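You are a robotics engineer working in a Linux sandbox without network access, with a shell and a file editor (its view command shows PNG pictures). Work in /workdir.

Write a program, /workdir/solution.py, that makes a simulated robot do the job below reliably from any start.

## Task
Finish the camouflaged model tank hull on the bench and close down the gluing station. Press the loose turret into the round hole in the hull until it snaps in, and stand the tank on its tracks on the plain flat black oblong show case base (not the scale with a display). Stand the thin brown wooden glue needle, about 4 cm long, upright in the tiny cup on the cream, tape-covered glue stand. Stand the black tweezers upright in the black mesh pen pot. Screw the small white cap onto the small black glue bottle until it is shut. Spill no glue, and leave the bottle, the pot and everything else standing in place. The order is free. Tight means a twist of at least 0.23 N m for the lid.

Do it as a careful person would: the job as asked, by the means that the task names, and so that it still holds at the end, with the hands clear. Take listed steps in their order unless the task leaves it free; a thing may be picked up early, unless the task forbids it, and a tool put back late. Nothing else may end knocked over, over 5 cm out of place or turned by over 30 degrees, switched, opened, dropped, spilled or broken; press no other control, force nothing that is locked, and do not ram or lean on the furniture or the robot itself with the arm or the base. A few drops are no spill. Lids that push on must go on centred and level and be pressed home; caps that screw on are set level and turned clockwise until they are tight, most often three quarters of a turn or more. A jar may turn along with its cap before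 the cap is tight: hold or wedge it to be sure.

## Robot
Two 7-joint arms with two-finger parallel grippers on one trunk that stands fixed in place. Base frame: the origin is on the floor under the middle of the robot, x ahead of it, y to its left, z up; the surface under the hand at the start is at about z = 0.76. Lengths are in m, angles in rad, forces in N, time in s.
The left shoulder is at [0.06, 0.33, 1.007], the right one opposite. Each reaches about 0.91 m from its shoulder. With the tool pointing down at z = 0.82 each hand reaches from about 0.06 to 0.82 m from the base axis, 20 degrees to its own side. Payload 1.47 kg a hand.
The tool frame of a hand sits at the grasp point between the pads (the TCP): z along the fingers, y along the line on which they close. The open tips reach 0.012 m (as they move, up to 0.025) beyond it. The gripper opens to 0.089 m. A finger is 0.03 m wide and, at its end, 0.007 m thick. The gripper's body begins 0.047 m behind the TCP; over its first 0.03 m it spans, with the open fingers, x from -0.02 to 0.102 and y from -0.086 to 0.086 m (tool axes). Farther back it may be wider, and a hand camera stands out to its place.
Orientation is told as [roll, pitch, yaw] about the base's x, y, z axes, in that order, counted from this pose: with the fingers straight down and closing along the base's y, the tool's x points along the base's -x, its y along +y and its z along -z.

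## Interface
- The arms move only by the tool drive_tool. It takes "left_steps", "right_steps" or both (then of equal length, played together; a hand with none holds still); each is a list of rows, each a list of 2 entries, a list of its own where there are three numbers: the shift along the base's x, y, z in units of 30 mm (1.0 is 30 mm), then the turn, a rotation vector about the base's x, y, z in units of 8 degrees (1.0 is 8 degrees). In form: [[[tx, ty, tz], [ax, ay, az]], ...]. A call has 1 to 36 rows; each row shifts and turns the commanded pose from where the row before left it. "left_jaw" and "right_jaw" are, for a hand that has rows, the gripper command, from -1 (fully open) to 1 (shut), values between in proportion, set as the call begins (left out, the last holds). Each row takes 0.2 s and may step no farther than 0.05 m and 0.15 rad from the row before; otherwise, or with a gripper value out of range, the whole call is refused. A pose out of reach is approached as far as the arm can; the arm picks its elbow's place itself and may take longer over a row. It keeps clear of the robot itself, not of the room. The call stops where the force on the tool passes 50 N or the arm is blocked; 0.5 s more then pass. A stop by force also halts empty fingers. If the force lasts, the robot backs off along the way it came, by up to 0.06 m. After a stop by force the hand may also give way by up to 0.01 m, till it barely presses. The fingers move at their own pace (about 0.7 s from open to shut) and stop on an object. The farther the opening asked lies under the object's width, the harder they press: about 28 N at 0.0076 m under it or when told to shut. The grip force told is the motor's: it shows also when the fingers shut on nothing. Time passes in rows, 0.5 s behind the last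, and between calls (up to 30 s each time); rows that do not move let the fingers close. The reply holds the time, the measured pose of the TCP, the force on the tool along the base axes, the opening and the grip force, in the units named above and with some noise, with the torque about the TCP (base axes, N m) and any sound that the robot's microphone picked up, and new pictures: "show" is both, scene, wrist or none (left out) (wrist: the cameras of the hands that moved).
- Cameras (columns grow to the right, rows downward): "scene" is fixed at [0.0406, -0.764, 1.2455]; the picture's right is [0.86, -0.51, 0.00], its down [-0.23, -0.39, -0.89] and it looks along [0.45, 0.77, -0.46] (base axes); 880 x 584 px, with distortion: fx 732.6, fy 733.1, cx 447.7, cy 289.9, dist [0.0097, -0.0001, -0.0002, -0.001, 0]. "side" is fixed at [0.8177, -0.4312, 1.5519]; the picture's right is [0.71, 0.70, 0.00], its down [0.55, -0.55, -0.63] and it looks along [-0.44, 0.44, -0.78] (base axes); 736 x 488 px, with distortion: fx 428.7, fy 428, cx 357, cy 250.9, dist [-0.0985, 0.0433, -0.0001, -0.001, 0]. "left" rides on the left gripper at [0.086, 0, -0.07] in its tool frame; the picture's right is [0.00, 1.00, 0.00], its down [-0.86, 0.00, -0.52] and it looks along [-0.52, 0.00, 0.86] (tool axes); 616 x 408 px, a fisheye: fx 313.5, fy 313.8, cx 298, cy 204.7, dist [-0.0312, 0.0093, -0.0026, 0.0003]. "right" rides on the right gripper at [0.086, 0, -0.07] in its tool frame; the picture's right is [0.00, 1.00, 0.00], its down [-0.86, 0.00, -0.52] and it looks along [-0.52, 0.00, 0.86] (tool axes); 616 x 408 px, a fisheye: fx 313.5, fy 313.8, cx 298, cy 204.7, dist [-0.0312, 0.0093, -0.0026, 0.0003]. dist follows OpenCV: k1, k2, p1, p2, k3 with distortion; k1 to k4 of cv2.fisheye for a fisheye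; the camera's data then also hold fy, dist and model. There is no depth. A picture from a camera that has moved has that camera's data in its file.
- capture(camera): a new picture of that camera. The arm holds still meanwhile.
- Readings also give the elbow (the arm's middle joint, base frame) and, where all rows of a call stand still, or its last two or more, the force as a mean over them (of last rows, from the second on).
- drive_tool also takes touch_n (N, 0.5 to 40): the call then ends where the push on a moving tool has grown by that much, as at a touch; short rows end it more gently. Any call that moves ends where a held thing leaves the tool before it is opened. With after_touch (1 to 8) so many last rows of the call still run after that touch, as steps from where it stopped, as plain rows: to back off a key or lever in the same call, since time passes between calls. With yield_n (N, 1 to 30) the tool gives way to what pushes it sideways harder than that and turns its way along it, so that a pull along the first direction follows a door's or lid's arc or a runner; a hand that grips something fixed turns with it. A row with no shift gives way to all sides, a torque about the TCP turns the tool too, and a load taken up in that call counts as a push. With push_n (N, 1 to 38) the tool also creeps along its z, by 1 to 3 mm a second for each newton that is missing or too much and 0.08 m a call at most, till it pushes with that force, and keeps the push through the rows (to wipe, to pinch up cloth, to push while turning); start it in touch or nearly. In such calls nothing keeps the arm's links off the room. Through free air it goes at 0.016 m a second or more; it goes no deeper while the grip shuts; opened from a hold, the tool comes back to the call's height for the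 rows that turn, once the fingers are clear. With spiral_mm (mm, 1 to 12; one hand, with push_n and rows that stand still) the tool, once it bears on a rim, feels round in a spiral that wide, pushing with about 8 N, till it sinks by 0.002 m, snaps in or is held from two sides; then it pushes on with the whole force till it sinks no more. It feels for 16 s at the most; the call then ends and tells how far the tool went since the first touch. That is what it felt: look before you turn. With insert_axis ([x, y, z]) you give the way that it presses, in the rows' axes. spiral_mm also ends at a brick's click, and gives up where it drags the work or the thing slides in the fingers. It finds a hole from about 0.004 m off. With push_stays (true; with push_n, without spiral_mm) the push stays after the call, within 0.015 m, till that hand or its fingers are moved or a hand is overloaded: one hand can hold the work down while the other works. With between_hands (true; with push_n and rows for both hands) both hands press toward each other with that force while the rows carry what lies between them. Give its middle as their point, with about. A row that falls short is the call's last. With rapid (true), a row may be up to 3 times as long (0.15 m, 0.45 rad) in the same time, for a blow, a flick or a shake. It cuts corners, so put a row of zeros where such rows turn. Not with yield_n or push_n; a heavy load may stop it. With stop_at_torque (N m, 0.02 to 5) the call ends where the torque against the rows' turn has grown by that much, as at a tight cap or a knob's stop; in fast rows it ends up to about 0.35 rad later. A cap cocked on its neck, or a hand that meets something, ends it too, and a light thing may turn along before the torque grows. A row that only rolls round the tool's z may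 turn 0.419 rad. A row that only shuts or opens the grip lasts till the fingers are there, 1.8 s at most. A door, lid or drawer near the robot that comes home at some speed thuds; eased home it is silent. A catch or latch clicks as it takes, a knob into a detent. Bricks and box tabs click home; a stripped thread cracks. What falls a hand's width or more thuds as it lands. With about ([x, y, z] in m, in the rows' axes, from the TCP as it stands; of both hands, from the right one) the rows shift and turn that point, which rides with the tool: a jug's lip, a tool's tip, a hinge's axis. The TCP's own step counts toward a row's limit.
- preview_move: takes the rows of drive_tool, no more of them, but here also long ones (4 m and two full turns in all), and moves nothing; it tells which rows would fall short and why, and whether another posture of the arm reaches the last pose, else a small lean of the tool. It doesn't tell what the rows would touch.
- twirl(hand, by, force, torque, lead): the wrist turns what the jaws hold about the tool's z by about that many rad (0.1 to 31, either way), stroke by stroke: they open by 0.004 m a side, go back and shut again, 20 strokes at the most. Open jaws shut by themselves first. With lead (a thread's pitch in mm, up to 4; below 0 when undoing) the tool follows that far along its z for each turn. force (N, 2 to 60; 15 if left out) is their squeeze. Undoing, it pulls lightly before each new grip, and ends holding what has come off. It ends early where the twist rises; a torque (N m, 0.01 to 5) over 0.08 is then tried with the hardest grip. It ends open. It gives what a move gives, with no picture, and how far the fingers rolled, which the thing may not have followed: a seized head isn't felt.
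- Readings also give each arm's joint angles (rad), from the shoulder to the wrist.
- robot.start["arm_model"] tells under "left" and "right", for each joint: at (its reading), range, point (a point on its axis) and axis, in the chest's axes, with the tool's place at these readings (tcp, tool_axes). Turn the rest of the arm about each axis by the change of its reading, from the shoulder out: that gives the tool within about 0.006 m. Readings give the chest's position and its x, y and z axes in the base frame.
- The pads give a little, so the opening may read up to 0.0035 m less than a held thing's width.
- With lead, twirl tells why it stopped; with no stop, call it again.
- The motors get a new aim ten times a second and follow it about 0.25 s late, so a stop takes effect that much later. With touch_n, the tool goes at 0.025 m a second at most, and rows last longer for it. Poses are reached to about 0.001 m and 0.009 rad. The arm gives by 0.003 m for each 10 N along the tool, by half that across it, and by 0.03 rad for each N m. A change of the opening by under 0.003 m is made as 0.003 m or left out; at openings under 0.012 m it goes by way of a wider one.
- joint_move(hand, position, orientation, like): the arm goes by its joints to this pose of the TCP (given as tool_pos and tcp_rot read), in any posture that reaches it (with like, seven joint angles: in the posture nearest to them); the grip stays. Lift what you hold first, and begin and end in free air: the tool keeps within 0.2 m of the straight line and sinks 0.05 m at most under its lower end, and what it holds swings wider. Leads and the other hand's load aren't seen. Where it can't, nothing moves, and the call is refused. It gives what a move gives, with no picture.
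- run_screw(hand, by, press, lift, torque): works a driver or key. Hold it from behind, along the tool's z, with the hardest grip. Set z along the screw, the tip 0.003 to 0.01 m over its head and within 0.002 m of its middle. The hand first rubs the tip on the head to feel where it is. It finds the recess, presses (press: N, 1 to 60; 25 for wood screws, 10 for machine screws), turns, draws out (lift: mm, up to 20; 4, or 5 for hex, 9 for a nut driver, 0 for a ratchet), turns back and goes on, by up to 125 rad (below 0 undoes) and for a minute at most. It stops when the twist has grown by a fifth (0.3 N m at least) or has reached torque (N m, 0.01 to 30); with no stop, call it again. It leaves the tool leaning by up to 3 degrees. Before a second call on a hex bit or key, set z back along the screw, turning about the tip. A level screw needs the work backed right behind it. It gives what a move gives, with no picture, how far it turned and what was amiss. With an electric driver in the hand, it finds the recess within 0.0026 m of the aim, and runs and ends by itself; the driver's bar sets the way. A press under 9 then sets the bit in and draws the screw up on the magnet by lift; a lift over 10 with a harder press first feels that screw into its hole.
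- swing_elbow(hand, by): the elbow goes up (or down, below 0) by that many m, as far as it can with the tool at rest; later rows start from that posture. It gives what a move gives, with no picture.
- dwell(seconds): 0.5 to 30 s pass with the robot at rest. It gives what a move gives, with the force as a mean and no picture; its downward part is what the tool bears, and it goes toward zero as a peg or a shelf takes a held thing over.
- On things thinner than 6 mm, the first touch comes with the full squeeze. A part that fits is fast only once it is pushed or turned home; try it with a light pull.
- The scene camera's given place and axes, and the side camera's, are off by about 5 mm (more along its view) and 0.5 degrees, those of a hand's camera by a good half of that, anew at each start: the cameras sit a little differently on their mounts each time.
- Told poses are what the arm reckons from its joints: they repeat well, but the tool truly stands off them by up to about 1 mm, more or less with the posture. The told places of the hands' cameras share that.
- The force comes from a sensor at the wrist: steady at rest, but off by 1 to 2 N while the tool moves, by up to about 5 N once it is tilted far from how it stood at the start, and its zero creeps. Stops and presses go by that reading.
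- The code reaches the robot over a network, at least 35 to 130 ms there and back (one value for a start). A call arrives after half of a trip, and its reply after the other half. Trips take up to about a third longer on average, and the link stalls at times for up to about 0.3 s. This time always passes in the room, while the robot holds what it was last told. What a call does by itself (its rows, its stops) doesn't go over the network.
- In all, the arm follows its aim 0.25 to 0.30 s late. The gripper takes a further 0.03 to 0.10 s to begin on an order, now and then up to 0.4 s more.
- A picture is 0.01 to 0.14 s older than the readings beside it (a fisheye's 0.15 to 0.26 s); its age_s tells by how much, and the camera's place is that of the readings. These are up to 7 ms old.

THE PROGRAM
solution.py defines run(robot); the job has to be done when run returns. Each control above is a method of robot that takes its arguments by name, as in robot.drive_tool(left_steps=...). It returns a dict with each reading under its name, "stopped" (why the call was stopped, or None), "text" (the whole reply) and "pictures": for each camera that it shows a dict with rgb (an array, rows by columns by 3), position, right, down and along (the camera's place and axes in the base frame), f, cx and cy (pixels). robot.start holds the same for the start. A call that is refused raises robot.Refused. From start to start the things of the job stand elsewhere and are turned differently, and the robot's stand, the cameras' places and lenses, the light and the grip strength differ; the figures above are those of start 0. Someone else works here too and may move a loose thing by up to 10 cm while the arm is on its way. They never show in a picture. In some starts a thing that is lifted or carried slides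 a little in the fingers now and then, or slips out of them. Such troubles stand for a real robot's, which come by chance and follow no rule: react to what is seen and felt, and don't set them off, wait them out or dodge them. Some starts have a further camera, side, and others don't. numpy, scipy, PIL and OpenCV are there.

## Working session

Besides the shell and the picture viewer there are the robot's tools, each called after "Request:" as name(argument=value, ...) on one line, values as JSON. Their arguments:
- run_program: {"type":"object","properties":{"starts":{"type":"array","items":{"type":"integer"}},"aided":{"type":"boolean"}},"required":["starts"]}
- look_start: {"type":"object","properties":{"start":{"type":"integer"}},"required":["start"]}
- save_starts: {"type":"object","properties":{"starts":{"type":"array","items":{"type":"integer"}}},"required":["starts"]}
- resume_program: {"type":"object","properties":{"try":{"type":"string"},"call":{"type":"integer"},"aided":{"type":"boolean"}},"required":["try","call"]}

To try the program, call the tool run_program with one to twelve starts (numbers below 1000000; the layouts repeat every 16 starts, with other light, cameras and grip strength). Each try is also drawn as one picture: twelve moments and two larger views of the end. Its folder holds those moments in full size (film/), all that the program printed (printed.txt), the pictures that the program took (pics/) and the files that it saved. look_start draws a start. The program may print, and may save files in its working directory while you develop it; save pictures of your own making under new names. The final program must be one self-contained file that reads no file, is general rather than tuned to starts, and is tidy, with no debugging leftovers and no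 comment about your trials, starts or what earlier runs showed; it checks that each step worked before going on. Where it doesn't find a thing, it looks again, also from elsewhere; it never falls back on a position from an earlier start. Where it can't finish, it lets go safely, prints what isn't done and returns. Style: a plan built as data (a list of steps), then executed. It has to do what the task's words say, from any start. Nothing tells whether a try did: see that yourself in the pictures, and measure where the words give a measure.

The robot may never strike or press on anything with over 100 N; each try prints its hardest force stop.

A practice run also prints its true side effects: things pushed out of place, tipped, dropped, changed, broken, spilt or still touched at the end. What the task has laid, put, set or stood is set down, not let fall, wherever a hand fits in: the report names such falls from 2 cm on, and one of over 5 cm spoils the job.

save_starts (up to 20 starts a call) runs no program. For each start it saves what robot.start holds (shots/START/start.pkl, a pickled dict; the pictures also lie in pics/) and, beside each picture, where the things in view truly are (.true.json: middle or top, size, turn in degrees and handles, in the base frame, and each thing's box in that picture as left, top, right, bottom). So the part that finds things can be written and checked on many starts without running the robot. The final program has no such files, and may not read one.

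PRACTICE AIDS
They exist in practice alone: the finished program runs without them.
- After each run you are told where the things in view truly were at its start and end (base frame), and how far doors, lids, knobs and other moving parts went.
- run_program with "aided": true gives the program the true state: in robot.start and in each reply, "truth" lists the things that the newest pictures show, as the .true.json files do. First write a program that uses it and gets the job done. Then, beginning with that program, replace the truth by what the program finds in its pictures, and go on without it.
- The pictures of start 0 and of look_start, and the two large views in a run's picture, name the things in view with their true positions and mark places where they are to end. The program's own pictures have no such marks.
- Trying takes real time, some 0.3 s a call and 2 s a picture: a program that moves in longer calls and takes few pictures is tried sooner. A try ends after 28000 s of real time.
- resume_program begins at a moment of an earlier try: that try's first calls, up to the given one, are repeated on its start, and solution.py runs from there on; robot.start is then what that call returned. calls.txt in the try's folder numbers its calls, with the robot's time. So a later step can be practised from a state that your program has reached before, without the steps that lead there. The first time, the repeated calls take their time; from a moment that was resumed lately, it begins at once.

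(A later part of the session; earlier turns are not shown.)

```bash
cd /workdir; cat src/d_things.py src/e_bench.py
```

```text
# ------------------------------------------------------------------------------------ the things

@dataclass
class Thing:
    """Where a thing is: the foot of its axis, and the direction in which it points."""
    place: np.ndarray
    angle: float = 0.0

    def point(self, along, up=0.0):
        return self.place + along * compass(self.angle) + up * UP

    def spread(self, points):
        """Points given in the thing's own axes, in the base frame."""
        n = points.shape[-1]
        return points @ turn(2, self.angle)[:n, :n].T + self.place[:n]

    def like(self, other, pose):
        """The pose that stands to this thing as the given one does to the other."""
        swing = wrap(self.angle - other.angle)
        return np.r_[self.place + turn(2, swing) @ (pose[:3] - other.place), pose[3] + swing, pose[4]]


BOTTLE_TOP, CUP_DEPTH, POT_TOP, POT_FLOOR, DECK, CASE_TOP = 0.073, 0.019, 0.098, 0.004, 0.022, 0.012
HULL = oblong(0.104, 0.05, -0.0555)         # about the hole, which lies a little toward the front
TURRET = [oblong(0.046, 0.034, -0.026), oblong(0.08, 0.004, 0)]

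# Outlines and heights of the room that each thing takes up.
BLOCKS = {
    "cap": [(disc(0.009), 0.016)],
    "bottle": [(disc(0.014), 0.079)],
    "turret": [(outline, 0.018) for outline in TURRET],
    "hull": [(HULL, DECK)],
    "tank": [(HULL, DECK), (oblong(0.052, 0.034), 0.034), (oblong(0.16, 0.004), 0.034)],
    "case": [(oblong(0.17, 0.08), CASE_TOP)],
    "tweezers": [],
    "pot": [(disc(0.041), POT_TOP)],
    "filled pot": [(disc(0.052), 0.147)],
    "needle": [],
    "cup": [(disc(0.007), CUP_DEPTH)],
    "filled cup": [(disc(0.018), 0.037)],
    "stand": [(oblong(0.079, 0.04), 0.025)],
    "curing box": [(oblong(0.19, 0.19), 0.111), (oblong(0.04, 0.09, 0.095), 0.055)],
}

# ------------------------------------------------------------------------------------- the bench

LOOK_TILT = 31 * DEG                        # the hand's camera then looks straight down
EYE = (0.086, 0.0, -0.07)                   # its place in tool axes
UNKNOWN = 0.93                              # what hasn't been looked at counts as filled up to here
BEYOND = [(oblong(1.2, 0.4) + [0.5, y], UNKNOWN) for y in (-0.72, 0.72)] + [(oblong(0.3, 1.8) + [1.0, 0], UNKNOWN)]


def overhead(point, heading, height=0.17):
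    """The pose in which the hand's camera looks straight down at the point."""
    return pose_for(point + UP * height, heading, LOOK_TILT, EYE)


class Bench:
    """The two hands, and what they have seen on the bench."""

    def __init__(self, robot):
        readings = dict(robot.start)
        self.hands = [Hand(robot, side, readings) for side in ("left", "right")]
        self.hands[0].other, self.hands[1].other = self.hands[::-1]
        self.eyes = Eyes(robot)
        self.things = {}
        self.tried = []                         # the last poses of the ways taken in this attempt
        self.mishaps = []                       # those of attempts that went wrong

    def room(self, *without):
        if not self.things:
            return Room([(oblong(1.0, 1.8, 0.15), UNKNOWN)])
        return Room(BEYOND + [(thing.spread(outline), thing.place[2] + height)
                              for name, thing in self.things.items() if name not in without
                              for outline, height in BLOCKS[name]])

    def plan(self, ways, *touching, then=None):
        """Routes to the ways, the best first; ways on which something went wrong count as worse."""
        def troubles(pose):
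            return sum(norm(pose[:3] - other[:3]) < 0.02 and abs(tool_axes(pose) - tool_axes(other)).max() < 0.07
                       for other in self.mishaps)

        ways = [replace(way, cost=way.cost + 2 * troubles(way.poses[-1])) for way in ways]
        return plan_routes(self.room(), self.room(*touching), ways, then)

    def reach(self, ways, *touching, then=None):
        """Bring a hand to the first pose of the best of the ways, and return that way."""
        for route in self.plan(ways, *touching, then=then)[:12]:
            if route.way.hand.travel(self.room(), route):
                self.tried.append(route.way.poses[-1])
                return route.way
        raise Setback("the arm has no free way")

    def park(self, hand):
        if norm(hand.place - hand.rest) > 0.1:
            self.reach([Way(hand, [pose_for(hand.rest, heading, LOOK_TILT)], hand.gap) for heading in circle(8)])
        if hand.gap < WIDE_OPEN - 0.003:
            hand.set_gap(WIDE_OPEN)

    def view_from_above(self, hands, point, height=0.17, headings=circle(8)):
        """A picture straight down on the point, and the hand that took it."""
        way = self.reach([Way(hand, [overhead(point, heading, height)], WIDE_OPEN)
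                          for hand in hands for heading in headings])
        return self.eyes.view(way.hand), way.hand

    def survey(self, names, shift=0.0):
        """Look over the whole bench for the things with these names."""
        views = []
        for hand in self.hands:
            self.park(hand.other)
            side = np.sign(hand.rest[1])
            for x, y in ((0.33, 0.33), (0.58, 0.33), (0.58, 0.1), (0.33, 0.1)):
                views.append(self.view_from_above([hand], np.array([x + shift, side * y + shift, BENCH]), 0.32)[0])
        self.park(self.hands[-1])
        self.things.update(self.eyes.search(views, names, self.things))

    def search(self, name):
        """Find a thing that isn't where it was: first round there, then anywhere."""
        lost = self.things.pop(name, None)
        if lost:
            view, hand = self.view_from_above(self.hands, level(lost.place, BENCH), 0.3)
            self.park(hand)
            self.things.update(self.eyes.search([view], [name], self.things))
        for shift in (0.0, 0.05):
            if name not in self.things:
                self.survey([name], shift)
        if name not in self.things:
            raise Setback(f"the {name} is nowhere to be seen")

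    def where(self, name):
        if name not in self.things:
            self.search(name)
        return self.things[name]

    def approach(self, name, ways_to, *touching, then=None):
        """Bring a hand to the first pose of a way to the thing, and fit the way to what it sees from there."""
        for _ in range(4):
            thing = self.where(name)
            way = self.reach(ways_to(thing), name, *touching, then=then)
            seen = self.eyes.locate(self.eyes.view(way.hand), name, thing)
            if seen:
                self.things[name] = seen
                if norm(seen.place - thing.place) < 0.008 and abs(wrap(seen.angle - thing.angle)) < 0.15:
                    return replace(way, poses=[seen.like(thing, pose) for pose in way.poses])
            self.park(way.hand)
            if not seen:
                self.search(name)
        raise Setback(f"the {name} could not be made out")

    def inspect(self, name, hand):
        """Have the hand take a close look at the thing."""
        self.approach(name, lambda thing: [Way(hand, [overhead(thing.place, heading)], WIDE_OPEN)
                                           for heading in circle(8)])
        return self.things[name]

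    def confirm(self, name):
        """Check by sight, from another side if need be, that the thing is there as expected."""
        expected = self.things[name]
        for _ in range(3):
            view, hand = self.view_from_above(self.hands, expected.place)
            seen = self.eyes.locate(view, name, expected)
            if seen and norm(seen.place - expected.place) < 0.012:
                return
            self.mishaps.append(self.tried[-1])
            self.park(hand)
        del self.things[name]
        raise Setback(f"no {name} is to be seen")

    def stand_clear(self):
        """Put down what is held where it was taken, let go, and take both hands away."""
        for hand in sorted(self.hands, key=lambda hand: -hand.place[2]):
            if hand.hold and hand.gap > hand.hold.width / 2:
                try:
                    self.put_back(hand)
                except Setback as setback:
                    print(f"could not put the {hand.hold.name} back: {setback}")
            hand.hold = None
            if hand.place[2] < AIRY and hand.gap < WIDE_OPEN - 0.003:
                hand.set_gap(min(hand.gap + 0.01, WIDE_OPEN))
                hand.go(moved(hand.pose, UP * 0.07))
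            self.park(hand)

    def put_back(self, hand):
        pose = hand.hold.pose
        self.reach([Way(hand, [moved(pose, UP * 0.02), moved(pose, UP * 0.008)], hand.gap)])
        hand.touch(moved(pose, -UP * 0.004), 2.5)
        self.things[hand.hold.name] = hand.hold.thing
```

```bash
cd /workdir; cat src/f_job.py; cat dev/eyes_aided.py dev/trace.py
```

```text
# ------------------------------------------------------------------------- taking and carrying

TIP = 0.0252                                # from the TCP to the ends of the nearly shut fingers


@dataclass
class Grip:
    """How a thing is taken.  The lowest corner of the fingertips goes to the point (along, up) of the thing."""
    along: float
    up: float
    slants: list                            # (heading from the thing's direction, tilt, cost)
    gap: float
    width: float                            # the opening when it is held
    bite: float                             # how far the fingers press on after they have met the bench
    balls: list                             # (x, y, z, radius) round the thing, in its own axes


UPRIGHT = [(0, 0, 0), (math.pi, 0, 0)]
GRIPS = {
    "cap": Grip(0, 0.004, [(heading, 0, 0) for heading in circle(12)], 0.033, 0.0172, None, [(0, 0, 0.009, 0.01)]),
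    "turret": Grip(0, 0.0075, UPRIGHT, 0.042, 0.0335, None,
                   [(x, 0, 0.011, 0.011) for x in (-0.014, 0, 0.012)] + [(x, 0, 0.012, 0.005) for x in (0.04, 0.06, 0.075)]),
    "tank": Grip(0, DECK + 0.002, UPRIGHT, 0.046, 0.0335, None,
                 [(x, y, 0.011, 0.012) for x in (-0.045, -0.015, 0.015, 0.042) for y in (-0.015, 0.015)]),
    "tweezers": Grip(-0.056, 0, [(0, tilt * DEG, 0) for tilt in (50, 38, 25, 12, 0)]
                     + [(math.pi, -tilt * DEG, 0) for tilt in (25, 12, 0)],
                     0.02, 0.002, 0.001, [(x, 0, 0.0045, 0.005) for x in np.linspace(-0.066, 0.066, 9)]),
    "needle": Grip(-0.0105, 0, [(0, 63 * DEG, 0), (0, 57 * DEG, 2.5), (0, 49 * DEG, 5)],
                   0.0135, 0.0035, 0.003, [(x, 0, 0.002, 0.002) for x in (-0.015, 0, 0.016)]),
}


class Hold:
    """A thing in a hand, which took it at the pose."""

    def __init__(self, name, thing, pose):
        self.name, self.thing, self.pose, self.width = name, thing, pose, GRIPS[name].width
        balls = np.array(GRIPS[name].balls, float)
        self.balls = np.c_[self.in_tool(thing.spread(balls[:, :3])), balls[:, 3]]

    def in_tool(self, points):
        return (points - self.pose[:3]) @ tool_axes(self.pose)

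    def standing(self, point, angle):
        """The pose in which the thing's foot is at the point, turned to the angle."""
        return Thing(point, angle).like(self.thing, self.pose)

    def on_end(self, along, up, point, heading, lean=0.0):
        """The pose in which the thing stands on its point (along, up), its top leaning back from the heading."""
        side = np.sign(math.cos(self.pose[3] - self.thing.angle))
        tilt = self.pose[4] - side * math.pi / 2 + lean
        return pose_for(point, heading, tilt, self.in_tool(self.thing.point(along, up)))


def pinching(point, heading, tilt):
    """The pose that brings the lowest corner of the fingertips to the point."""
    return pose_for(point, heading, tilt, (-0.0148 * np.sign(tilt), 0, TIP))


def grip_ways(name, thing, hands):
    grip, ways = GRIPS[name], []
    for turned, tilt, cost in grip.slants:
        pose = pinching(thing.point(grip.along, grip.up), thing.angle + turned, tilt)
        poses = [overhead(thing.place, pose[3]), moved(pose, UP * 0.035), pose]
        ways += [Way(hand, poses, grip.gap, cost) for hand in hands]
    return ways


def take(bench, name, way):
    """From the way's first pose, go down to the thing and shut the fingers on it."""
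    hand, grip, (_, above, pose) = way.hand, GRIPS[name], way.poses
    hand.set_gap(way.gap)
    hand.go(above)
    hand.touch(pose if grip.bite is None else moved(pose, -UP * 0.004), 2.5)
    if hand.place[2] > pose[2] + (0.0045 if grip.bite is None else 0.0025):
        raise Setback(f"the hand met something on its way down to the {name}")
    if grip.bite:
        hand.line(moved(hand.pose, -UP * grip.bite))
    hand.set_gap(0)
    if abs(hand.gap - grip.width) > min(0.003, grip.width / 2):
        raise Setback(f"the fingers shut to {hand.gap:.4f} m, which is not the {name}")
    hand.hold = Hold(name, bench.things.pop(name), hand.pose)


def carry(bench, name, target, placings):
    """Take the thing to the first pose of one of the placings at the target, and return that way."""
    def onward(route):
        hand, pose = route.way.hand, route.way.poses[-1]
        hold, room = Hold(name, bench.things[name], pose), bench.room(name)
        ways = placings(hand, hold, bench.things[target])
        ways = feasible(bench.room(name, target), cleared(room, ways, hold.width, hold.balls))
        return min((route.cost for route in hand.direct_routes(room, ways, pose, route.trail[-1], hold.width, hold.balls)),
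                   default=20.0)

    bench.where(target)
    hand = bench.plan(grip_ways(name, bench.where(name), bench.hands), name, then=onward)[0].way.hand
    bench.inspect(target, hand)
    take(bench, name, bench.approach(name, lambda thing: grip_ways(name, thing, [hand]), then=onward))
    return bench.reach(placings(hand, hand.hold, bench.things[target]), target)


def release(hand, gap):
    hand.hold = None
    hand.set_gap(gap)
    hand.go(moved(hand.pose, UP * 0.05))
    hand.set_gap(WIDE_OPEN)


def peck(hand, pose, pitch, count, seated):
    """Come down from the pose, and from places round it, till the load is found to be seated."""
    spots = [i * compass(0) + j * compass(60 * DEG) for i in range(-3, 4) for j in range(-3, 4)]
    for spot in sorted(spots, key=lambda spot: round(norm(spot), 3))[:count]:
        start = moved(pose, spot * pitch)
        hand.go(raised(hand.pose, start[2]), start)
        if not hand.touch(moved(start, -UP * 0.024)):
            raise Setback(f"there was nothing under the {hand.hold.name}")
        if seated():
            return
    raise Setback(f"the {hand.hold.name} would not go in")


# ------------------------------------------------------------------------------------- the steps

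def set_cap(bench):
    """Set the cap on the bottle's neck and turn it onto the thread."""
    stroke = 195 * DEG

    def placings(hand, hold, bottle):
        poses = [hold.standing(bottle.point(0, BOTTLE_TOP + 0.004), angle) for angle in circle(12)]
        return [Way(hand, [moved(pose, UP * 0.016), pose, pose - [0, 0, 0.012, stroke, 0]], hold.width) for pose in poses]

    way = carry(bench, "cap", "bottle", placings)
    hand, rim = way.hand, way.poses[1][2] - 0.004
    peck(hand, way.poses[1], 0.0013, 19, lambda: hand.place[2] < rim - 0.005)
    hand.press([[0, 0, 0, 0, 0, -stroke / 24]] * 24, 18)
    bench.things["bottle"] = Thing(level(hand.place, BENCH))
    release(hand, 0.033)


def twist(hand, axis):
    """The moment on the hand about the upright line through the point."""
    return hand.read("moment")[2] + np.cross(hand.place - axis, hand.read("wrist_force"))[2]


def tighten_cap(bench):
    """One hand holds the bottle low down while the other turns the cap, stroke by stroke, till it is tight."""
    stroke = 0.7

    def nip(bottle, up, heading, tilt):
        return pinching(bottle.point(0, up) + compass(heading) * 0.004 * np.sign(tilt), heading, tilt)

    def holdings(bottle):
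        poses = [nip(bottle, 0.018, heading, tilt * DEG) for heading in circle(24) for tilt in (65, 58)]
        return [Way(hand, [overhead(bottle.place, pose[3], 0.22), moved(pose, UP * 0.07), pose], 0.04)
                for hand in bench.hands for pose in poses]

    def turnings(bottle, hands):
        ways = []
        for heading in circle(24):
            for tilt in np.array([-45, -35, -28, 42, 52, 62]) * DEG:
                first, last = (nip(bottle, 0.058, heading + side * stroke / 2, tilt) for side in (1, -1))
                ways += [Way(hand, [moved(first, -tool_axes(first)[:, 2] * 0.05), first, last], 0.028) for hand in hands]
        return ways

    def partner_cost(route):
        costs, balls = partners[route.way.hand.other]
        holder = route.way.hand.balls(route.trail[-1], 0.027)
        return (costs + crowding(balls, holder).max(-1)).min() if len(costs) else math.inf

    partners = {}
    for hand in bench.hands:
        routes = hand.joint_routes(bench.room(), feasible(bench.room("bottle"), turnings(bench.where("bottle"), [hand])))
        partners[hand] = (np.array([route.cost for route in routes]),
                          np.array([hand.balls(route.trail[::4], 0.028) for route in routes]))
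    way = bench.approach("bottle", holdings, then=partner_cost)
    holder, hand, bottle = way.hand, way.hand.other, bench.things["bottle"]
    holder.set_gap(way.gap)
    holder.go(way.poses[1], moved(way.poses[2], UP * 0.025))
    if holder.touch(way.poses[2], 4) and holder.place[2] > way.poses[2][2] + 0.003:
        raise Setback("the hand met something on its way down to the bottle")
    holder.set_gap(0)
    if abs(holder.gap - 0.0265) > 0.003:
        raise Setback("the hand did not get hold of the bottle")
    hand.set_gap(0.028)
    back, first, _ = bench.reach(turnings(bottle, [hand]), "bottle").poses
    axis = bottle.point(0, 0.068)
    hand.go(first)
    for _ in range(14):
        hand.set_gap(0)
        if abs(hand.gap - GRIPS["cap"].width) > 0.002:
            tight = False
            hand.set_gap(0.028)
            break
        slack = twist(hand, axis)
        stopped = hand.drive([[0, 0, 0, 0, 0, -stroke / 20]] * 20, about=(axis - hand.place).tolist(),
                             stop_at_torque=0.3)["stopped"]
        if stopped:
            hand.drive([[0, 0, 0, 0, 0, -0.012]] * 3 + [[0] * 6] * 2, about=(axis - hand.place).tolist())
        tight = twist(hand, axis) - slack > 0.27
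        print("   twist", round(twist(hand, axis) - slack, 3), bool(stopped))
        hand.set_gap(0.028)
        hand.go(first)
        if tight:
            break
    hand.go(back)
    bench.park(hand)
    if not tight:
        raise Setback("the cap did not get tight", "set the cap on the bottle")
    release(holder, 0.04)


def press_turret(bench):
    """Set the turret's peg into the hole and press till it snaps in."""
    def placings(hand, hold, hull):
        poses = [hold.standing(hull.point(0, DECK + 0.006), hull.angle + turned) for turned in (0, math.pi)]
        return [Way(hand, [moved(pose, UP * 0.008), pose], hold.width, cost) for pose, cost in zip(poses, (0, 1))]

    way = carry(bench, "turret", "hull", placings)
    hand = way.hand
    peck(hand, way.poses[1], 0.003, 7, lambda: "snap" in hand.press(np.zeros((8, 6)), 28))
    bench.things["tank"] = Thing(level(hand.place, bench.things["hull"].place[2]), bench.things.pop("hull").angle)
    release(hand, 0.046)


def stand_tank(bench):
    """Lift the tank by its turret and set it down in the middle of the show case base."""
    def placings(hand, hold, case):
        poses = [hold.standing(case.point(0, CASE_TOP), case.angle + turned) for turned in (0, math.pi)]
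        return [Way(hand, [moved(pose, UP * 0.012), pose], hold.width) for pose in poses]

    way = carry(bench, "tank", "case", placings)
    hand, pose = way.hand, way.poses[1]
    if not hand.touch(moved(pose, -UP * 0.005)):
        raise Setback("the tank did not come to stand on the base")
    bench.things["tank"] = Thing(level(pose, BENCH + CASE_TOP), hand.hold.thing.angle + pose[3] - hand.hold.pose[3])
    release(hand, 0.046)


def stand_tweezers(bench):
    """Lower the tweezers, tips first, to the floor of the pot, and let them lean on its rim."""
    def placings(hand, hold, pot):
        return [Way(hand, [hold.on_end(0.07, 0.0045, pot.point(0, up) - compass(heading) * aside * np.sign(lean), heading, lean)
                           for aside, up in ((0, POT_TOP + 0.02), (0.011, POT_FLOOR))], 0.02)
                for heading in circle(12) for lean in (12 * DEG, -12 * DEG)]

    way = carry(bench, "tweezers", "pot", placings)
    hand, (above, pose) = way.hand, way.poses
    hand.go(pose + (above - pose) * 0.9, step=0.01)
    if not hand.touch(moved(pose, -UP * 0.01), 2) or hand.place[2] > pose[2] + 0.012:
        raise Setback("the tweezers did not come to the floor of the pot")
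    bench.things["filled pot"] = bench.things["pot"]
    release(hand, 0.02)


def stand_needle(bench):
    """Lower the needle, pin first, into the cup till it is just off the floor."""
    def placings(hand, hold, cup):
        return [Way(hand, [hold.on_end(0.0175, 0.001, cup.point(0, up), heading) for up in (CUP_DEPTH + 0.015, 0.002)], 0.0135)
                for heading in circle(24)]

    way = carry(bench, "needle", "cup", placings)
    hand = way.hand
    hand.go(way.poses[1], step=0.008)
    bench.things["filled cup"] = bench.things["cup"]
    release(hand, 0.0135)


@dataclass
class Step:
    name: str
    do: callable
    needs: str = None                       # the step that has to be done first
    leaves: str = None                      # what is to be seen afterwards


PLAN = [
    Step("set the cap on the bottle", set_cap),
    Step("screw the cap tight", tighten_cap, needs="set the cap on the bottle"),
    Step("stand the needle in the glue cup", stand_needle, leaves="filled cup"),
    Step("press the turret into the hull", press_turret),
    Step("stand the tank on the show case base", stand_tank, needs="press the turret into the hull", leaves="tank"),
    Step("stand the tweezers in the pen pot", stand_tweezers, leaves="filled pot"),
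]


def attempt(bench, step, done):
    """Try the step once, keep the set of steps that are done up to date, and take the hands away."""
    bench.tried.clear()
    try:
        step.do(bench)
        if step.leaves:
            bench.confirm(step.leaves)
        done.add(step.name)
        print(f"done: {step.name}")
    except Setback as setback:
        print(f"setback, {step.name}: {setback.args[0]}")
        done.difference_update(setback.args[1:])
        bench.mishaps += bench.tried
    try:
        bench.stand_clear()
    except Setback as setback:
        print(f"setback on standing clear: {setback}")


def run(robot):
    bench = Bench(robot)
    bench.survey(["curing box", "bottle", "pot", "case", "hull", "stand", "cup", "turret", "cap", "tweezers", "needle"])
    done = set()
    for _ in range(2):
        for step in PLAN:
            for _ in range(2):
                if step.name not in done and (not step.needs or step.needs in done):
                    attempt(bench, step, done)
    for step in PLAN:
        if step.name not in done:
            print(f"not done: {step.name}")

# ---- development: eyes that use the truth
import pickle, time
def true_thing(T,name):
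    def g(n): return T.get(n)
    def xy(t,z): return level(t.get('centre',t.get('top')),z)
    if name=='cap' and g('lid'):
        t=g('lid'); return Thing(xy(t,t['foot_top_z'][0])) if t['tilt']<10 else None
    if name=='bottle' and g('lens glue bottle'): return Thing(xy(g('lens glue bottle'),BENCH))
    if name=='turret' and g('model turret'):
        t=g('model turret'); a=(t['yaw']-90)*DEG; return Thing(xy(t,t['foot_top_z'][0])-0.026*compass(a),a) if t['tilt']<12 else None
    if name in('hull','tank') and g('model tank hull'):
        t=g('model tank hull'); a=(t['yaw']-90)*DEG; return Thing(xy(t,t['foot_top_z'][0])+0.0035*compass(a),a) if t['tilt']<12 else None
    if name=='case':
        t=g('show case') or g('case^')
        if t: return Thing(xy(t,BENCH),(t['yaw']+90)*DEG)
    if name=='tweezers' and g('black tweezers'):
        t=g('black tweezers'); return Thing(xy(t,t['foot_top_z'][0]),t['yaw']*DEG) if BENCH-0.005<t['centre'][2]<0.79 else None
    if name=='needle' and g('glue needle'):
        t=g('glue needle'); return Thing(xy(t,t['foot_top_z'][0]),(t['yaw']+90)*DEG) if BENCH-0.005<t['centre'][2]<0.79 else None
    if name in('pot','filled pot'):
        t=g('pen pot') or g('pen pot^')
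        if t and (name=='pot' or g('black tweezers') and norm(xy(g('black tweezers'),0)-xy(t,0))<0.04): return Thing(xy(t,BENCH))
    if name in('cup','filled cup') and g('glue cup^'):
        t=g('glue cup^')
        if name=='cup' or g('glue needle') and norm(xy(g('glue needle'),0)-xy(t,0))<0.008 and g('glue needle')['centre'][2]>0.79: return Thing(xy(t,t['top'][2]))
    if name=='stand':
        t=g('taped glue stand')
        if t: return Thing(xy(t,BENCH),t['yaw']*DEG)
        if g('glue cup^'): return Thing(xy(g('glue cup^'),BENCH)+[-0.004,0.002,0],-97*DEG)
    if name=='curing box':
        if g('curing box'): return Thing(xy(g('curing box'),BENCH),math.pi)
        if g('curing box power switch'): return Thing(xy(g('curing box power switch'),BENCH)+[0.055,-0.065,0],math.pi)
class Eyes:
    def __init__(s,robot): s.robot=robot; s.n=0; s.last={}
    def view(s,hand,tag='v'):
        rep=s.robot.capture(camera=hand.side); d=dict(rep['pictures'][hand.side])
        d['state']={k:v for k,v in hand.readings.items() if k not in('pictures','text','arm_model')}; d['state']['truth']=rep.get('truth'); d['side']=hand.side; d['held']=hand.hold.name if hand.hold else None
        if 'rgb' in d: pickle.dump(d,open(f'{s.n:03d}_{tag}.pkl','wb'))
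        T={t['name']+('' if 'centre' in t else '^'):t for t in rep.get('truth') or []}
        for k,t in T.items():
            if 'centre' in t and 'yaw' in t and not any(w in k for w in('wheel','stowage','hatch','scrap','card')):
                o=s.last.get(k)
                if o and (norm(np.subtract(o['centre'],t['centre']))>0.0025 or abs(wrap((o['yaw']-t['yaw'])*DEG))>0.07): print('      [%d t=%.0f] %s: %s %s -> %s %s tilt %s'%(s.n,hand.readings['time_s'],k,o['centre'],o['yaw'],t['centre'],t['yaw'],t['tilt'])); s.last[k]=t
                elif not o: s.last[k]=t
        s.n+=1
        return T
    def search(s,views,names,known):
        T={}
        for v in views: T.update(v)
        r={n:true_thing(T,n) for n in names}; print('   search',[n for n in r if not r[n]],'missing')
        return {n:t for n,t in r.items() if t}
    def locate(s,view,name,thing):
        return true_thing(view,name)

# ---- development: trace
def _trace():
    def pp(p): return '%s %s'%(np.round(p[:3],4),np.round(p[3:]/DEG))
    r0=Bench.reach
    def reach(self,ways,*touching,then=None):
        t=time.process_time(); w=r0(self,ways,*touching,then=then)
        print('   reach',touching,w.hand.side,pp(w.poses[0]),'->',pp(w.poses[-1]) if len(w.poses)>1 else '','cost %.1f cpu %.1f t %.0f'%(w.cost,time.process_time()-t,w.hand.readings['time_s']))
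        if w.hand.hold and SHOOT: self.eyes.view(w.hand,'held')
        return w
    Bench.reach=reach
    t0=Hand.touch
    def touch(self,pose,force=3.0):
        r=t0(self,pose,force); print('   touch',r,pp(self.pose),'aim z %.4f'%pose[2],'F',self.read('wrist_force'),'gap',self.gap); return r
    Hand.touch=touch
    p0=Hand.press
    def press(self,rows,force):
        r=p0(self,rows,force); print('   press',repr(r),pp(self.pose),'F',self.read('wrist_force')); return r
    Hand.press=press
    g0=Hand.set_gap
    def set_gap(self,gap):
        g0(self,gap)
        if gap==0: print('   shut',self.side,self.gap,pp(self.pose),'F',self.read('wrist_force'))
    Hand.set_gap=set_gap
SHOOT=True
_trace()
```

```bash
cd /workdir; cat src/b_arm.py src/c_hand.py
```

```text
# ------------------------------------------------------------------------------ arms and the room

FINGERS, BODY, LINKS = slice(0, 46), slice(46, 66), slice(66, 74)     # the balls round a whole arm


def tip_reach(gap):
    """How far the fingertips stand out beyond the TCP at this opening."""
    return float(np.interp(gap, [0, 0.011, 0.022, 0.045, 0.067, WIDE_OPEN],
                           [0.0244, 0.025, 0.0253, 0.0236, 0.0195, 0.0124]))


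def hand_balls(gap):
    """Balls (x, y, z, radius; tool axes) that cover the fingers, and those of the rest of the hand."""
    tip, y = tip_reach(gap), gap / 2
    fingers = [(x, y + 0.0035, tip - back, 0.0035)
               for x in (-0.012, -0.004, 0.004, 0.012) for back in (0.0035, 0.013, 0.025, 0.037)]
    fingers += [(x, y + 0.008, tip - back, 0.005) for x in (-0.004, 0.004) for back in (0.012, 0.024, 0.036)]
    fingers += [(0, y + 0.014, tip - 0.05, 0.012)]
    body = [(0, 0.04 + 0.41 * gap, -0.04 - 0.3 * gap, 0.013), (0, 0.02 + 0.25 * gap, -0.045, 0.014),
            (0, 0.032, -0.067, 0.023), (0, 0.011, -0.067, 0.023), (0, 0.024, -0.1, 0.03), (0, 0.014, -0.135, 0.039)]
    fingers, body = (np.vstack([part, np.multiply(part, [1, -1, 1, 1])]) for part in (fingers, body))
    middle = [(-0.037, 0, -0.099, 0.022), (-0.036, 0, -0.112, 0.021), (-0.015, 0, -0.08, 0.022), (0.09, 0, -0.08, 0.019),
              (0.07, 0, -0.097, 0.01), (0.05, 0, -0.111, 0.01), (0, 0, -0.18, 0.05), (0, 0, -0.23, 0.05)]
    return fingers, np.vstack([body, middle])


def carried(balls, place, axes):
    """Tool-frame balls in the base frame, for any array of tool places and axes."""
    centres = place[..., None, :] + balls[:, :3] @ np.swapaxes(axes, -1, -2)
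    return np.concatenate([centres, np.broadcast_to(balls[:, 3:], centres.shape[:-1] + (1,))], -1)


def ball_gap(a, b):
    """Least distance between two sets of balls (next to last axis)."""
    a, b = a.astype(np.float32), b.astype(np.float32)
    apart = a[..., :3] @ np.swapaxes(-2 * b[..., :3], -1, -2)
    apart += (a[..., :3] ** 2).sum(-1)[..., :, None]
    apart += (b[..., :3] ** 2).sum(-1)[..., None, :] + 1e-6
    np.sqrt(apart, out=apart)
    apart -= a[..., :, None, 3]
    apart -= b[..., None, :, 3]
    return apart.reshape(*apart.shape[:-2], apart.shape[-2] * apart.shape[-1]).min(-1)


class Chain:
    """Kinematics of one arm; every method takes whole arrays of postures."""

    UPPER = np.array([0.0525, 0, 0.293])
    FORE = np.array([-0.0775, 0, 0.3425])
    HAND = np.array([-0.076, 0, 0.2468])
    FLIP = np.diag([-1.0, -1.0, 1.0])

    def __init__(self, model, chest):
        self.shoulder = np.add(model["point"][0], chest)
        self.limits = np.array(model["range"])
        self.limits[3, 0] = 0.48                # the arm is stretched straight at 0.4
        self.sign = np.ones(7)
        self.sign[::2] = np.sign(model["axis"][0][2])

    def forward(self, q):
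        """Place and axes of the tool, the elbow, the wrist, and the axes of the seven links."""
        links, axes = [], np.eye(3)
        for joint in range(7):
            axes = axes @ turn(2 - joint % 2, q[..., joint] * self.sign[joint])
            links.append(axes)
        elbow = self.shoulder + links[2] @ self.UPPER
        wrist = elbow + links[3] @ self.FORE
        return wrist + links[5] @ self.HAND, axes @ self.FLIP, elbow, wrist, links

    def postures(self, pose):
        """All postures that reach the pose, on a grid of angles of the last joint."""
        q7 = np.linspace(*self.limits[6], 240)
        r6 = tool_axes(pose) @ self.FLIP @ turn(2, -q7)
        span = pose[:3] - r6 @ self.HAND - self.shoulder
        length = norm(span, keepdims=True)
        a, b = norm(self.UPPER), norm(self.FORE)
        found = []
        with np.errstate(invalid="ignore", divide="ignore"):
            q4 = (np.arccos((length[:, 0] ** 2 - a * a - b * b) / (2 * a * b))
                  + math.atan2(*self.UPPER[::2]) - math.atan2(*self.FORE[::2]))
            bend = turn(1, q4)
            u, u3 = span / length, (self.UPPER + bend @ self.FORE) / length
            v3 = np.cross([0, 1, 0], u3)
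            along = (u * r6[:, :, 1]).sum(1, keepdims=True)
            across = r6[:, :, 1] - along * u
            size = norm(across, keepdims=True)
            cos = -((bend[:, :, 2] * u3).sum(1) / (bend[:, :, 2] * v3).sum(1))[:, None] * along / size
            for side in (1, -1):
                v = (cos * across + side * np.sqrt(1 - cos ** 2) * np.cross(u, across)) / size
                r3 = np.stack([u, v, np.cross(u, v)], 2) @ np.stack([u3, v3, np.cross(u3, v3)], 1)
                rest = np.swapaxes(r3 @ bend, 1, 2) @ r6
                q5, q6 = np.arctan2(-rest[:, 0, 1], rest[:, 1, 1]), np.arctan2(-rest[:, 2, 0], rest[:, 2, 2])
                for k in (1, -1):
                    found.append(np.c_[np.arctan2(k * r3[:, 1, 2], k * r3[:, 0, 2]), k * np.arccos(r3[:, 2, 2]),
                                       np.arctan2(k * r3[:, 2, 1], -k * r3[:, 2, 0]), q4, q5, q6, q7])
            q = np.vstack(found) * self.sign
            return q[self.leeway(q).min(1) > 0.15]

    def good_postures(self, pose, count):
        """The most relaxed postures at the pose, unlike each other."""
        q, chosen = self.postures(pose), []
        q = q[np.argsort(self.strain(q))]
        while len(q) and len(chosen) < count:
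            chosen.append(q[0])
            q = q[norm(q - q[0]) > 1.0]
        return chosen

    def leeway(self, q):
        return np.minimum(q - self.limits[:, 0], self.limits[:, 1] - q)

    def strain(self, q):
        """How awkward a posture is: joints near their limits, a low elbow, twisted arms."""
        low_elbow = self.shoulder[2] + 0.3 - self.forward(q)[2][..., 2]
        return (12 * (np.clip(0.45 - self.leeway(q), 0, None) ** 2).sum(-1) + 2 * low_elbow
                + 0.05 * q[..., 2] ** 2 + 0.02 * q[..., 4] ** 2)

    def follow(self, q, path):
        """The postures through which the robot's least-motion control takes q along the paths."""
        goal_axes, trail, miss = tool_axes(path), [], 0
        for step in range(path.shape[-2]):
            for _ in range(2):
                place, axes, elbow, wrist, links = self.forward(q)
                pivots = np.stack([self.shoulder + 0 * place] * 3 + [elbow, wrist, wrist, place], -2)
                spins = np.stack([link[..., 2 - j % 2] for j, link in enumerate(links)], -2) * self.sign[:, None]
                rates = np.concatenate([np.cross(spins, place[..., None, :] - pivots), spins], -1)
                twist = np.cross(axes, goal_axes[..., step, :, :], axis=-2).sum(-1) / 2
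                error = np.concatenate([path[..., step, :3] - place, twist], -1)
                square = np.swapaxes(rates, -1, -2) @ rates + 1e-5 * np.eye(6)
                q = q + (rates @ np.linalg.solve(square, error[..., None]))[..., 0]
            trail.append(q)
            miss = np.maximum(miss, norm(error[..., :3]))
        return np.stack(trail, -2), miss

    def link_balls(self, q):
        """Balls round the upper arm (three), the forearm (three) and the wrist (two)."""
        _, _, elbow, wrist, links = self.forward(q)
        knee = elbow + links[3][..., 0] * self.FORE[0]
        centres = [self.shoulder + 0 * elbow, (self.shoulder + elbow) / 2, elbow, 0.8 * knee + 0.2 * wrist,
                   0.55 * knee + 0.45 * wrist, 0.25 * knee + 0.75 * wrist, wrist, wrist + links[5][..., 0] * self.HAND[0]]
        radii = np.broadcast_to([0.075, 0.075, 0.075, 0.06, 0.055, 0.055, 0.06, 0.05], elbow.shape[:-1] + (8,))
        return np.concatenate([np.stack(centres, -2), radii[..., None]], -1)


class Room:
    """What stands on the bench, as outlines with heights, for measuring clearances."""

    CELL, CORNER, CELLS = 0.002, np.array([-0.1, -0.9]), (600, 900)

    def __init__(self, blocks):
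        cells = {}
        for outline, top in blocks:
            corners = np.round((outline - self.CORNER)[:, ::-1] / self.CELL).astype(np.int32)
            cells.setdefault(top, []).append(corners.tobytes())
        self.layers = [(np.float32(top), self.distances(*outlines)) for top, outlines in cells.items()]

    @staticmethod
    @lru_cache(32)
    def distances(*outlines):
        """For each cell, the square of the level distance to the nearest of the outlines."""
        free = np.ones(Room.CELLS, np.uint8)
        for outline in outlines:
            cv2.fillPoly(free, [np.frombuffer(outline, np.int32).reshape(-1, 2)], 0)
        return (cv2.distanceTransform(free, cv2.DIST_L2, 5).ravel() * np.float32(Room.CELL)) ** 2

    def clearance(self, balls, floor=-1.0):
        cell = np.clip(np.round((balls[..., :2] - self.CORNER) / self.CELL).astype(int), 0, np.subtract(self.CELLS, 1))
        cell, z = cell[..., 0] * self.CELLS[1] + cell[..., 1], balls[..., 2].astype(np.float32)
        square = np.full_like(z, np.inf)
        for top, aside in self.layers:
            np.minimum(square, aside[cell] + np.maximum(z - top, 0) ** 2, out=square)
        return (np.minimum(np.sqrt(square), z - floor) - balls[..., 3]).min(-1)

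# --------------------------------------------------------------------------------------- motion

DOWNWARD = np.diag([-1.0, 1.0, -1.0])       # tool axes at roll, pitch and yaw 0
TRUNK = np.array([(0.06, y, z, 0.065) for y in (0.33, -0.33) for z in (0.78, 0.86, 0.94)]
                 + [(-0.1, 0, z, 0.04) for z in np.arange(0.8, 1.6, 0.06)])
NO_LOAD = np.zeros((0, 4))
HEADROOM = 0.012                            # least clearance of the fingers and their load in flight
FLIGHT_LEVELS = [0.82, 0.835, 0.85, 0.88, 0.92, 0.97, 1.03, 1.1]


@dataclass
class Way:
    """One way of doing something: the poses that a hand goes through, and what speaks against it."""
    hand: "Hand"
    poses: list
    gap: float
    cost: float = 0.0


@dataclass
class Route:
    """How a hand gets to a way: along straight legs or, with none, by its joints to the start of the trail."""
    cost: float
    way: Way
    legs: list
    trail: np.ndarray


def penalty(clearance, least, ample):
    """0 with ample clearance, rising to 3 at the least that is allowed, endless below that."""
    return np.where(clearance < least, np.inf, 3 * np.clip((ample - clearance) / (ample - least), 0, 1) ** 2)


def crowding(arms, other):
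    """Penalty for how close an arm, in any array of postures, comes to the other; both are given as balls."""
    cost = penalty(np.minimum(ball_gap(arms[..., LINKS, :], other), ball_gap(arms, other[LINKS])), 0.04, 0.08)
    close = norm(arms[..., 0, :3] - other[0, :3]) < 0.35
    near = arms[close]
    bodies = np.minimum(ball_gap(near[:, BODY], other[:LINKS.start]), ball_gap(near[:, FINGERS], other[BODY]))
    cost[close] += penalty(bodies, 0.004, 0.03) + penalty(ball_gap(near[:, FINGERS], other[FINGERS]), 0.0, 0.005)
    return cost


def flight_cost(room, place, axes, gap, load):
    """Penalty for how close a hand and its load come to things at these places in the air."""
    fingers, body = hand_balls(gap)
    ends = room.clearance(carried(np.vstack([fingers, load]), place, axes), CLUTTER)
    return (penalty(room.clearance(carried(body, place, axes), CLUTTER), 0.005, 0.03)
            + np.where(ends < HEADROOM, np.inf, 0))


class Hand:
    """One arm with its gripper: readings, straight moves, and routes that keep clear of everything."""

    def __init__(self, robot, side, readings):
        self.robot, self.side, self.readings = robot, side, readings
        self.chain = Chain(robot.start["arm_model"][side], robot.start["chest position"])
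        self.other = None
        self.hold = None                        # what the hand has picked up
        self.aim = None                         # the commanded place and axes, while they are known
        self.rest = np.array([0.3, math.copysign(0.44, self.chain.shoulder[1]), 1.12])

    def read(self, name):
        return np.array(self.readings[f"{self.side}_{name}"])

    place = property(lambda self: self.read("tool_pos"))
    axes = property(lambda self: Rotation.from_euler("xyz", self.read("tcp_rot")).as_matrix() @ DOWNWARD)
    joints = property(lambda self: self.read("joint angles"))
    gap = property(lambda self: float(self.read("finger_gap")))
    load = property(lambda self: self.hold.balls if self.hold else NO_LOAD)

    @property
    def pose(self):
        axes = self.axes
        return np.r_[self.place, math.atan2(axes[0, 1], -axes[1, 1]), math.atan2(axes[2, 0], -axes[2, 2])]

    def call(self, control, **arguments):
        try:
            reply = getattr(self.robot, control)(**arguments)
        except self.robot.Refused as refusal:
            raise Setback(f"{control} was refused: {refusal}") from None
        self.readings.update(reply)
        return reply

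    def drive(self, rows, gap=None, **options):
        """One drive_tool call; a row is a shift in m and a rotation vector in rad."""
        options[f"{self.side}_steps"] = [[(row[:3] / 0.03).tolist(), (row[3:] / (8 * DEG)).tolist()]
                                         for row in np.asarray(rows, float)]
        if gap is not None:
            options[f"{self.side}_jaw"] = float(np.clip(1 - 2 * gap / WIDE_OPEN, -1, 1))
        aim, self.aim = self.aim, None
        reply = self.call("drive_tool", **options)
        if self.hold and self.gap < self.hold.width / 2:
            raise Setback(f"the {self.hold.name} slipped out of the fingers")
        if gap is not None and not reply["stopped"]:
            self.aim = aim
        return reply

    def set_gap(self, gap):
        self.drive(np.zeros((1, 6)), gap)

    def line(self, *poses, step=None, **options):
        """Straight through the poses, turning the short way round; tells why it stopped, if it did."""
        step = step or (0.03 if self.hold else 0.04)
        keys = np.array([self.pose, *poses])
        keys[:, 3] = np.unwrap(keys[:, 3])
        (place, axes), rows = self.aim or (self.place, self.axes), []
        for a, b in zip(keys, keys[1:]):
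            count = max(math.ceil(norm(b[:3] - a[:3]) / step), math.ceil(norm(b[3:] - a[3:]) / 0.13), 1)
            if rows and rows[-1][:3] @ (b - a)[:3] < 0.9 * norm(rows[-1][:3]) * norm((b - a)[:3]):
                rows.append(np.zeros(6))        # the arm would cut the corner otherwise
            for pose in between([a, b], count)[1:]:
                rows.append(np.r_[pose[:3] - place, Rotation.from_matrix(tool_axes(pose) @ axes.T).as_rotvec()])
                place, axes = pose[:3], tool_axes(pose)
        for first in range(0, len(rows), 36):
            reply = self.drive(rows[first:first + 36], **options)
            if reply["stopped"]:
                return reply["stopped"]
            if any("out of reach" in key for key in reply):
                raise Setback(f"the {self.side} arm was at the end of its reach")
        self.aim = place, axes
        return None

    def go(self, *poses, **options):
        """Like line, but the hand has to get there."""
        for _ in range(3):
            stopped = self.line(*poses, **options)
            if stopped and "left the tool" not in stopped:
                raise Setback(f"the {self.side} hand was {stopped}")
            if not stopped:
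                if norm(self.place - poses[-1][:3]) < 0.002 and abs(self.axes - tool_axes(poses[-1])).max() < 0.03:
                    return
                self.aim, poses = None, poses[-1:]
        raise Setback(f"the {self.side} hand did not reach its place")

    def touch(self, pose, force=3.0):
        """Slowly toward the pose; tells whether something was met on the way."""
        return bool(self.line(pose, step=0.004, touch_n=force))

    def press(self, rows, force):
        """Push down with the force through the rows, then ease off; tells what was heard."""
        heard = self.drive(rows, push_n=force).get("heard") or ""
        self.drive(np.zeros((1, 6)))
        self.drive([[0, 0, 0.0003 * max(self.read("wrist_force")[2] - 3, 0), 0, 0, 0]])
        return str(heard)

    def balls(self, q=None, gap=None):
        """Balls round the whole arm, as it stands unless told otherwise."""
        q = self.joints if q is None else q
        hand = carried(np.vstack(hand_balls(self.gap if gap is None else gap)), *self.chain.forward(q)[:2])
        return np.concatenate([hand, self.chain.link_balls(q)], -2)

    def arm_cost(self, room, trails, gap):
        """Penalty for trails of postures: strain, and closeness to the room and to the robot.

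        A trail that begins in the present posture may take a few steps to get out of a tight spot.
        """
        balls = self.balls(trails, gap)
        body, links = balls[..., BODY, :], balls[..., LINKS, :]
        own = np.minimum(ball_gap(np.concatenate([balls[..., :LINKS.start:3, :], links[..., 2:, :]], -2), TRUNK),
                         ball_gap(body, links[..., :4, :]))
        cost = (penalty(room.clearance(links[..., 1:, :], CLUTTER), 0.01, 0.04) + penalty(own, 0.0, 0.03)
                + penalty(self.chain.leeway(trails).min(-1), 0.12, 0.3) / 3 + self.chain.strain(trails))
        cost += crowding(balls, self.other.balls())
        leaving = np.logical_and.accumulate(np.isinf(cost), -1) & (norm(trails - self.joints) < 0.6)
        return 0.5 * (np.where(leaving, 3, cost).max(-1) + cost[..., -1])

    def rated(self, room, routes, postures, keys):
        """The routes that the arm can follow from the postures through the keys, with that cost added."""
        if not routes:
            return []
        trails, miss = self.chain.follow(np.array(postures), between(keys, 12))
        steps = norm(np.diff(trails, axis=1))
        costs = self.arm_cost(room, trails, max(route.way.gap for route in routes)) + 0.04 * steps.sum(1)
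        costs[(miss > 0.004) | (steps.max(1) > 0.9)] = np.inf
        return [Route(route.cost + cost, route.way, route.legs, trail)
                for route, cost, trail in zip(routes, costs, trails) if np.isfinite(cost)]

    def direct_routes(self, room, ways, here, q, gap, load):
        """Routes up, across and down from the pose here, which leave the posture to the robot."""
        routes, keys, haste = [], [], 2 if len(load) else 1
        for way in ways:
            first = way.poses[0]
            short = wrap(first[3] - here[3])
            for swing in (short, short - math.copysign(math.tau, short))[:1 + (abs(short) > 0.6)]:
                poses = np.add(way.poses, [0, 0, 0, here[3] + swing - first[3], 0])
                heights = np.unique(np.maximum(FLIGHT_LEVELS, min(here[2], first[2])))
                legs = np.array([[here, raised(here, z), raised(poses[0], z), poses[0]] for z in heights])
                paths = between(legs[:, 1:], 14)
                cost = flight_cost(room, paths[..., :3], tool_axes(paths), gap, load).max(-1)
                cost += haste * (2 * norm(np.diff(legs[..., :3], axis=1)).sum(1) + 0.15 * abs(swing))
                if np.isfinite(cost.min()):
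                    routes.append(Route(way.cost + cost.min(), way, list(legs[cost.argmin(), 1:]), None))
                    keys.append([*legs[cost.argmin()], *poses[1:]])
        return self.rated(room, routes, [q] * len(routes), keys)

    def joint_routes(self, room, ways):
        """Routes by the joints to a fresh posture high above each way's first pose."""
        routes, postures, keys = [], [], []
        for way in ways:
            above = raised(way.poses[0], AIRY + len(self.load) * 0.008)
            for q in self.chain.good_postures(above, 4):
                effort = 2 * norm(above[:3] - self.place) + 0.1 * norm(q - self.joints) + (6 if self.hold else 0.8)
                routes.append(Route(way.cost + effort, way, [], None))
                postures.append(q)
                keys.append([above, *way.poses])
        return self.rated(room, routes, postures, keys)

    def swing_keys(self, room, start, goal):
        """Postures through which the joints can go from start to goal, or None."""
        halfway = (start + goal) / 2
        rests = self.chain.good_postures(np.r_[self.rest, 0, 0], 3)
        for via in ([], [halfway - [0, 0.3 * np.sign(halfway[1]), 0, 0, 0, 0, 0]], *([q] for q in rests)):
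            keys = np.array([start, *via, goal])
            trail = between(keys, 30)
            flight = flight_cost(room, *self.chain.forward(trail)[:2], self.gap, self.load).max()
            if np.isfinite(flight + self.arm_cost(room, trail, self.gap)):
                return keys
        return None

    def move_joints(self, goal, depth=0):
        """Go by the joints to the posture, in halves where the robot finds no way."""
        place, axes = self.chain.forward(goal)[:2]
        with warnings.catch_warnings():
            warnings.simplefilter("ignore")     # any of the angles will do where they aren't unique
            angles = Rotation.from_matrix(axes @ DOWNWARD).as_euler("xyz")
        try:
            reply = self.call("joint_move", hand=self.side, position=place.tolist(),
                              orientation=angles.tolist(), like=goal.tolist())
        except Setback:
            if depth == 2:
                raise
            self.move_joints((self.joints + goal) / 2, depth + 1)
            return self.move_joints(goal, depth + 1)
        self.aim = None
        if reply["stopped"]:
            raise Setback(f"the {self.side} arm was {reply['stopped']}")

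    def travel(self, room, route):
        """Go along the route to the first pose of its way; tells whether the joints had a free way."""
        if route.legs:
            up, across, down = route.legs
            self.go(up, (up + across) / 2, across, down)
            return True
        self.go(raised(self.pose, AIRY + len(self.load) * 0.008))
        keys = self.swing_keys(room, self.joints, route.trail[0])
        if keys is None:
            return False
        for a, b in zip(keys, keys[1:]):
            for q in between([a, b], math.ceil(abs(b - a)[:6].max() / 0.7 + 0.01))[1:]:
                self.move_joints(q)
        self.go(route.way.poses[0])
        return True


def cleared(room, ways, gap, load):
    """The ways with their first pose raised as far as it takes to fly there."""
    kept = []
    for way in ways:
        firsts = np.add(way.poses[0], np.outer(np.arange(0, 0.2, 0.005), [0, 0, 1, 0, 0]))
        cost = flight_cost(room, firsts[:, :3], tool_axes(firsts), gap, load) + 0.06 * np.arange(len(firsts))
        if np.isfinite(cost.min()):
            kept.append(replace(way, poses=[firsts[cost.argmin()], *way.poses[1:]], cost=way.cost + 0.06 * cost.argmin()))
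    return kept


def feasible(room, ways):
    """The ways on which the hand itself stays clear of things, with their closeness added to the cost."""
    kept = []
    for way in ways:
        path = between([way.poses[0], *way.poses], 5)
        fingers, body = (carried(balls, path[:, :3], tool_axes(path)) for balls in hand_balls(way.gap))
        cost = (penalty(room.clearance(body, BENCH), 0.003, 0.02) + penalty(room.clearance(fingers), 0.0, 0.008)).max()
        if np.isfinite(cost):
            kept.append(replace(way, cost=way.cost + float(cost)))
    return kept


def plan_routes(room, work_room, ways, then=None):
    """Routes to the ways, the best first.

    work_room is the room without what the ways are meant to touch.  then tells, for a route, the
    cost of what has to follow it.
    """
    routes = []
    for hand in dict.fromkeys(way.hand for way in ways):
        own = feasible(work_room, cleared(room, [way for way in ways if way.hand is hand], hand.gap, hand.load))
        routes += hand.direct_routes(room, own, hand.pose, hand.joints, hand.gap, hand.load)
        routes += hand.joint_routes(room, own)
    routes.sort(key=lambda route: route.cost)
    if then:
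        whole, least = [], math.inf
        for route in routes[:150]:
            if whole and route.cost + least - 0.5 > whole[0].cost:
                break
            more = then(route)
            if np.isfinite(more):
                least = min(least, more, 3.0)
                whole = sorted(whole + [replace(route, cost=route.cost + more)], key=lambda route: route.cost)
        routes = whole
    if not routes:
        raise Setback("no arm can get there")
    return routes
```

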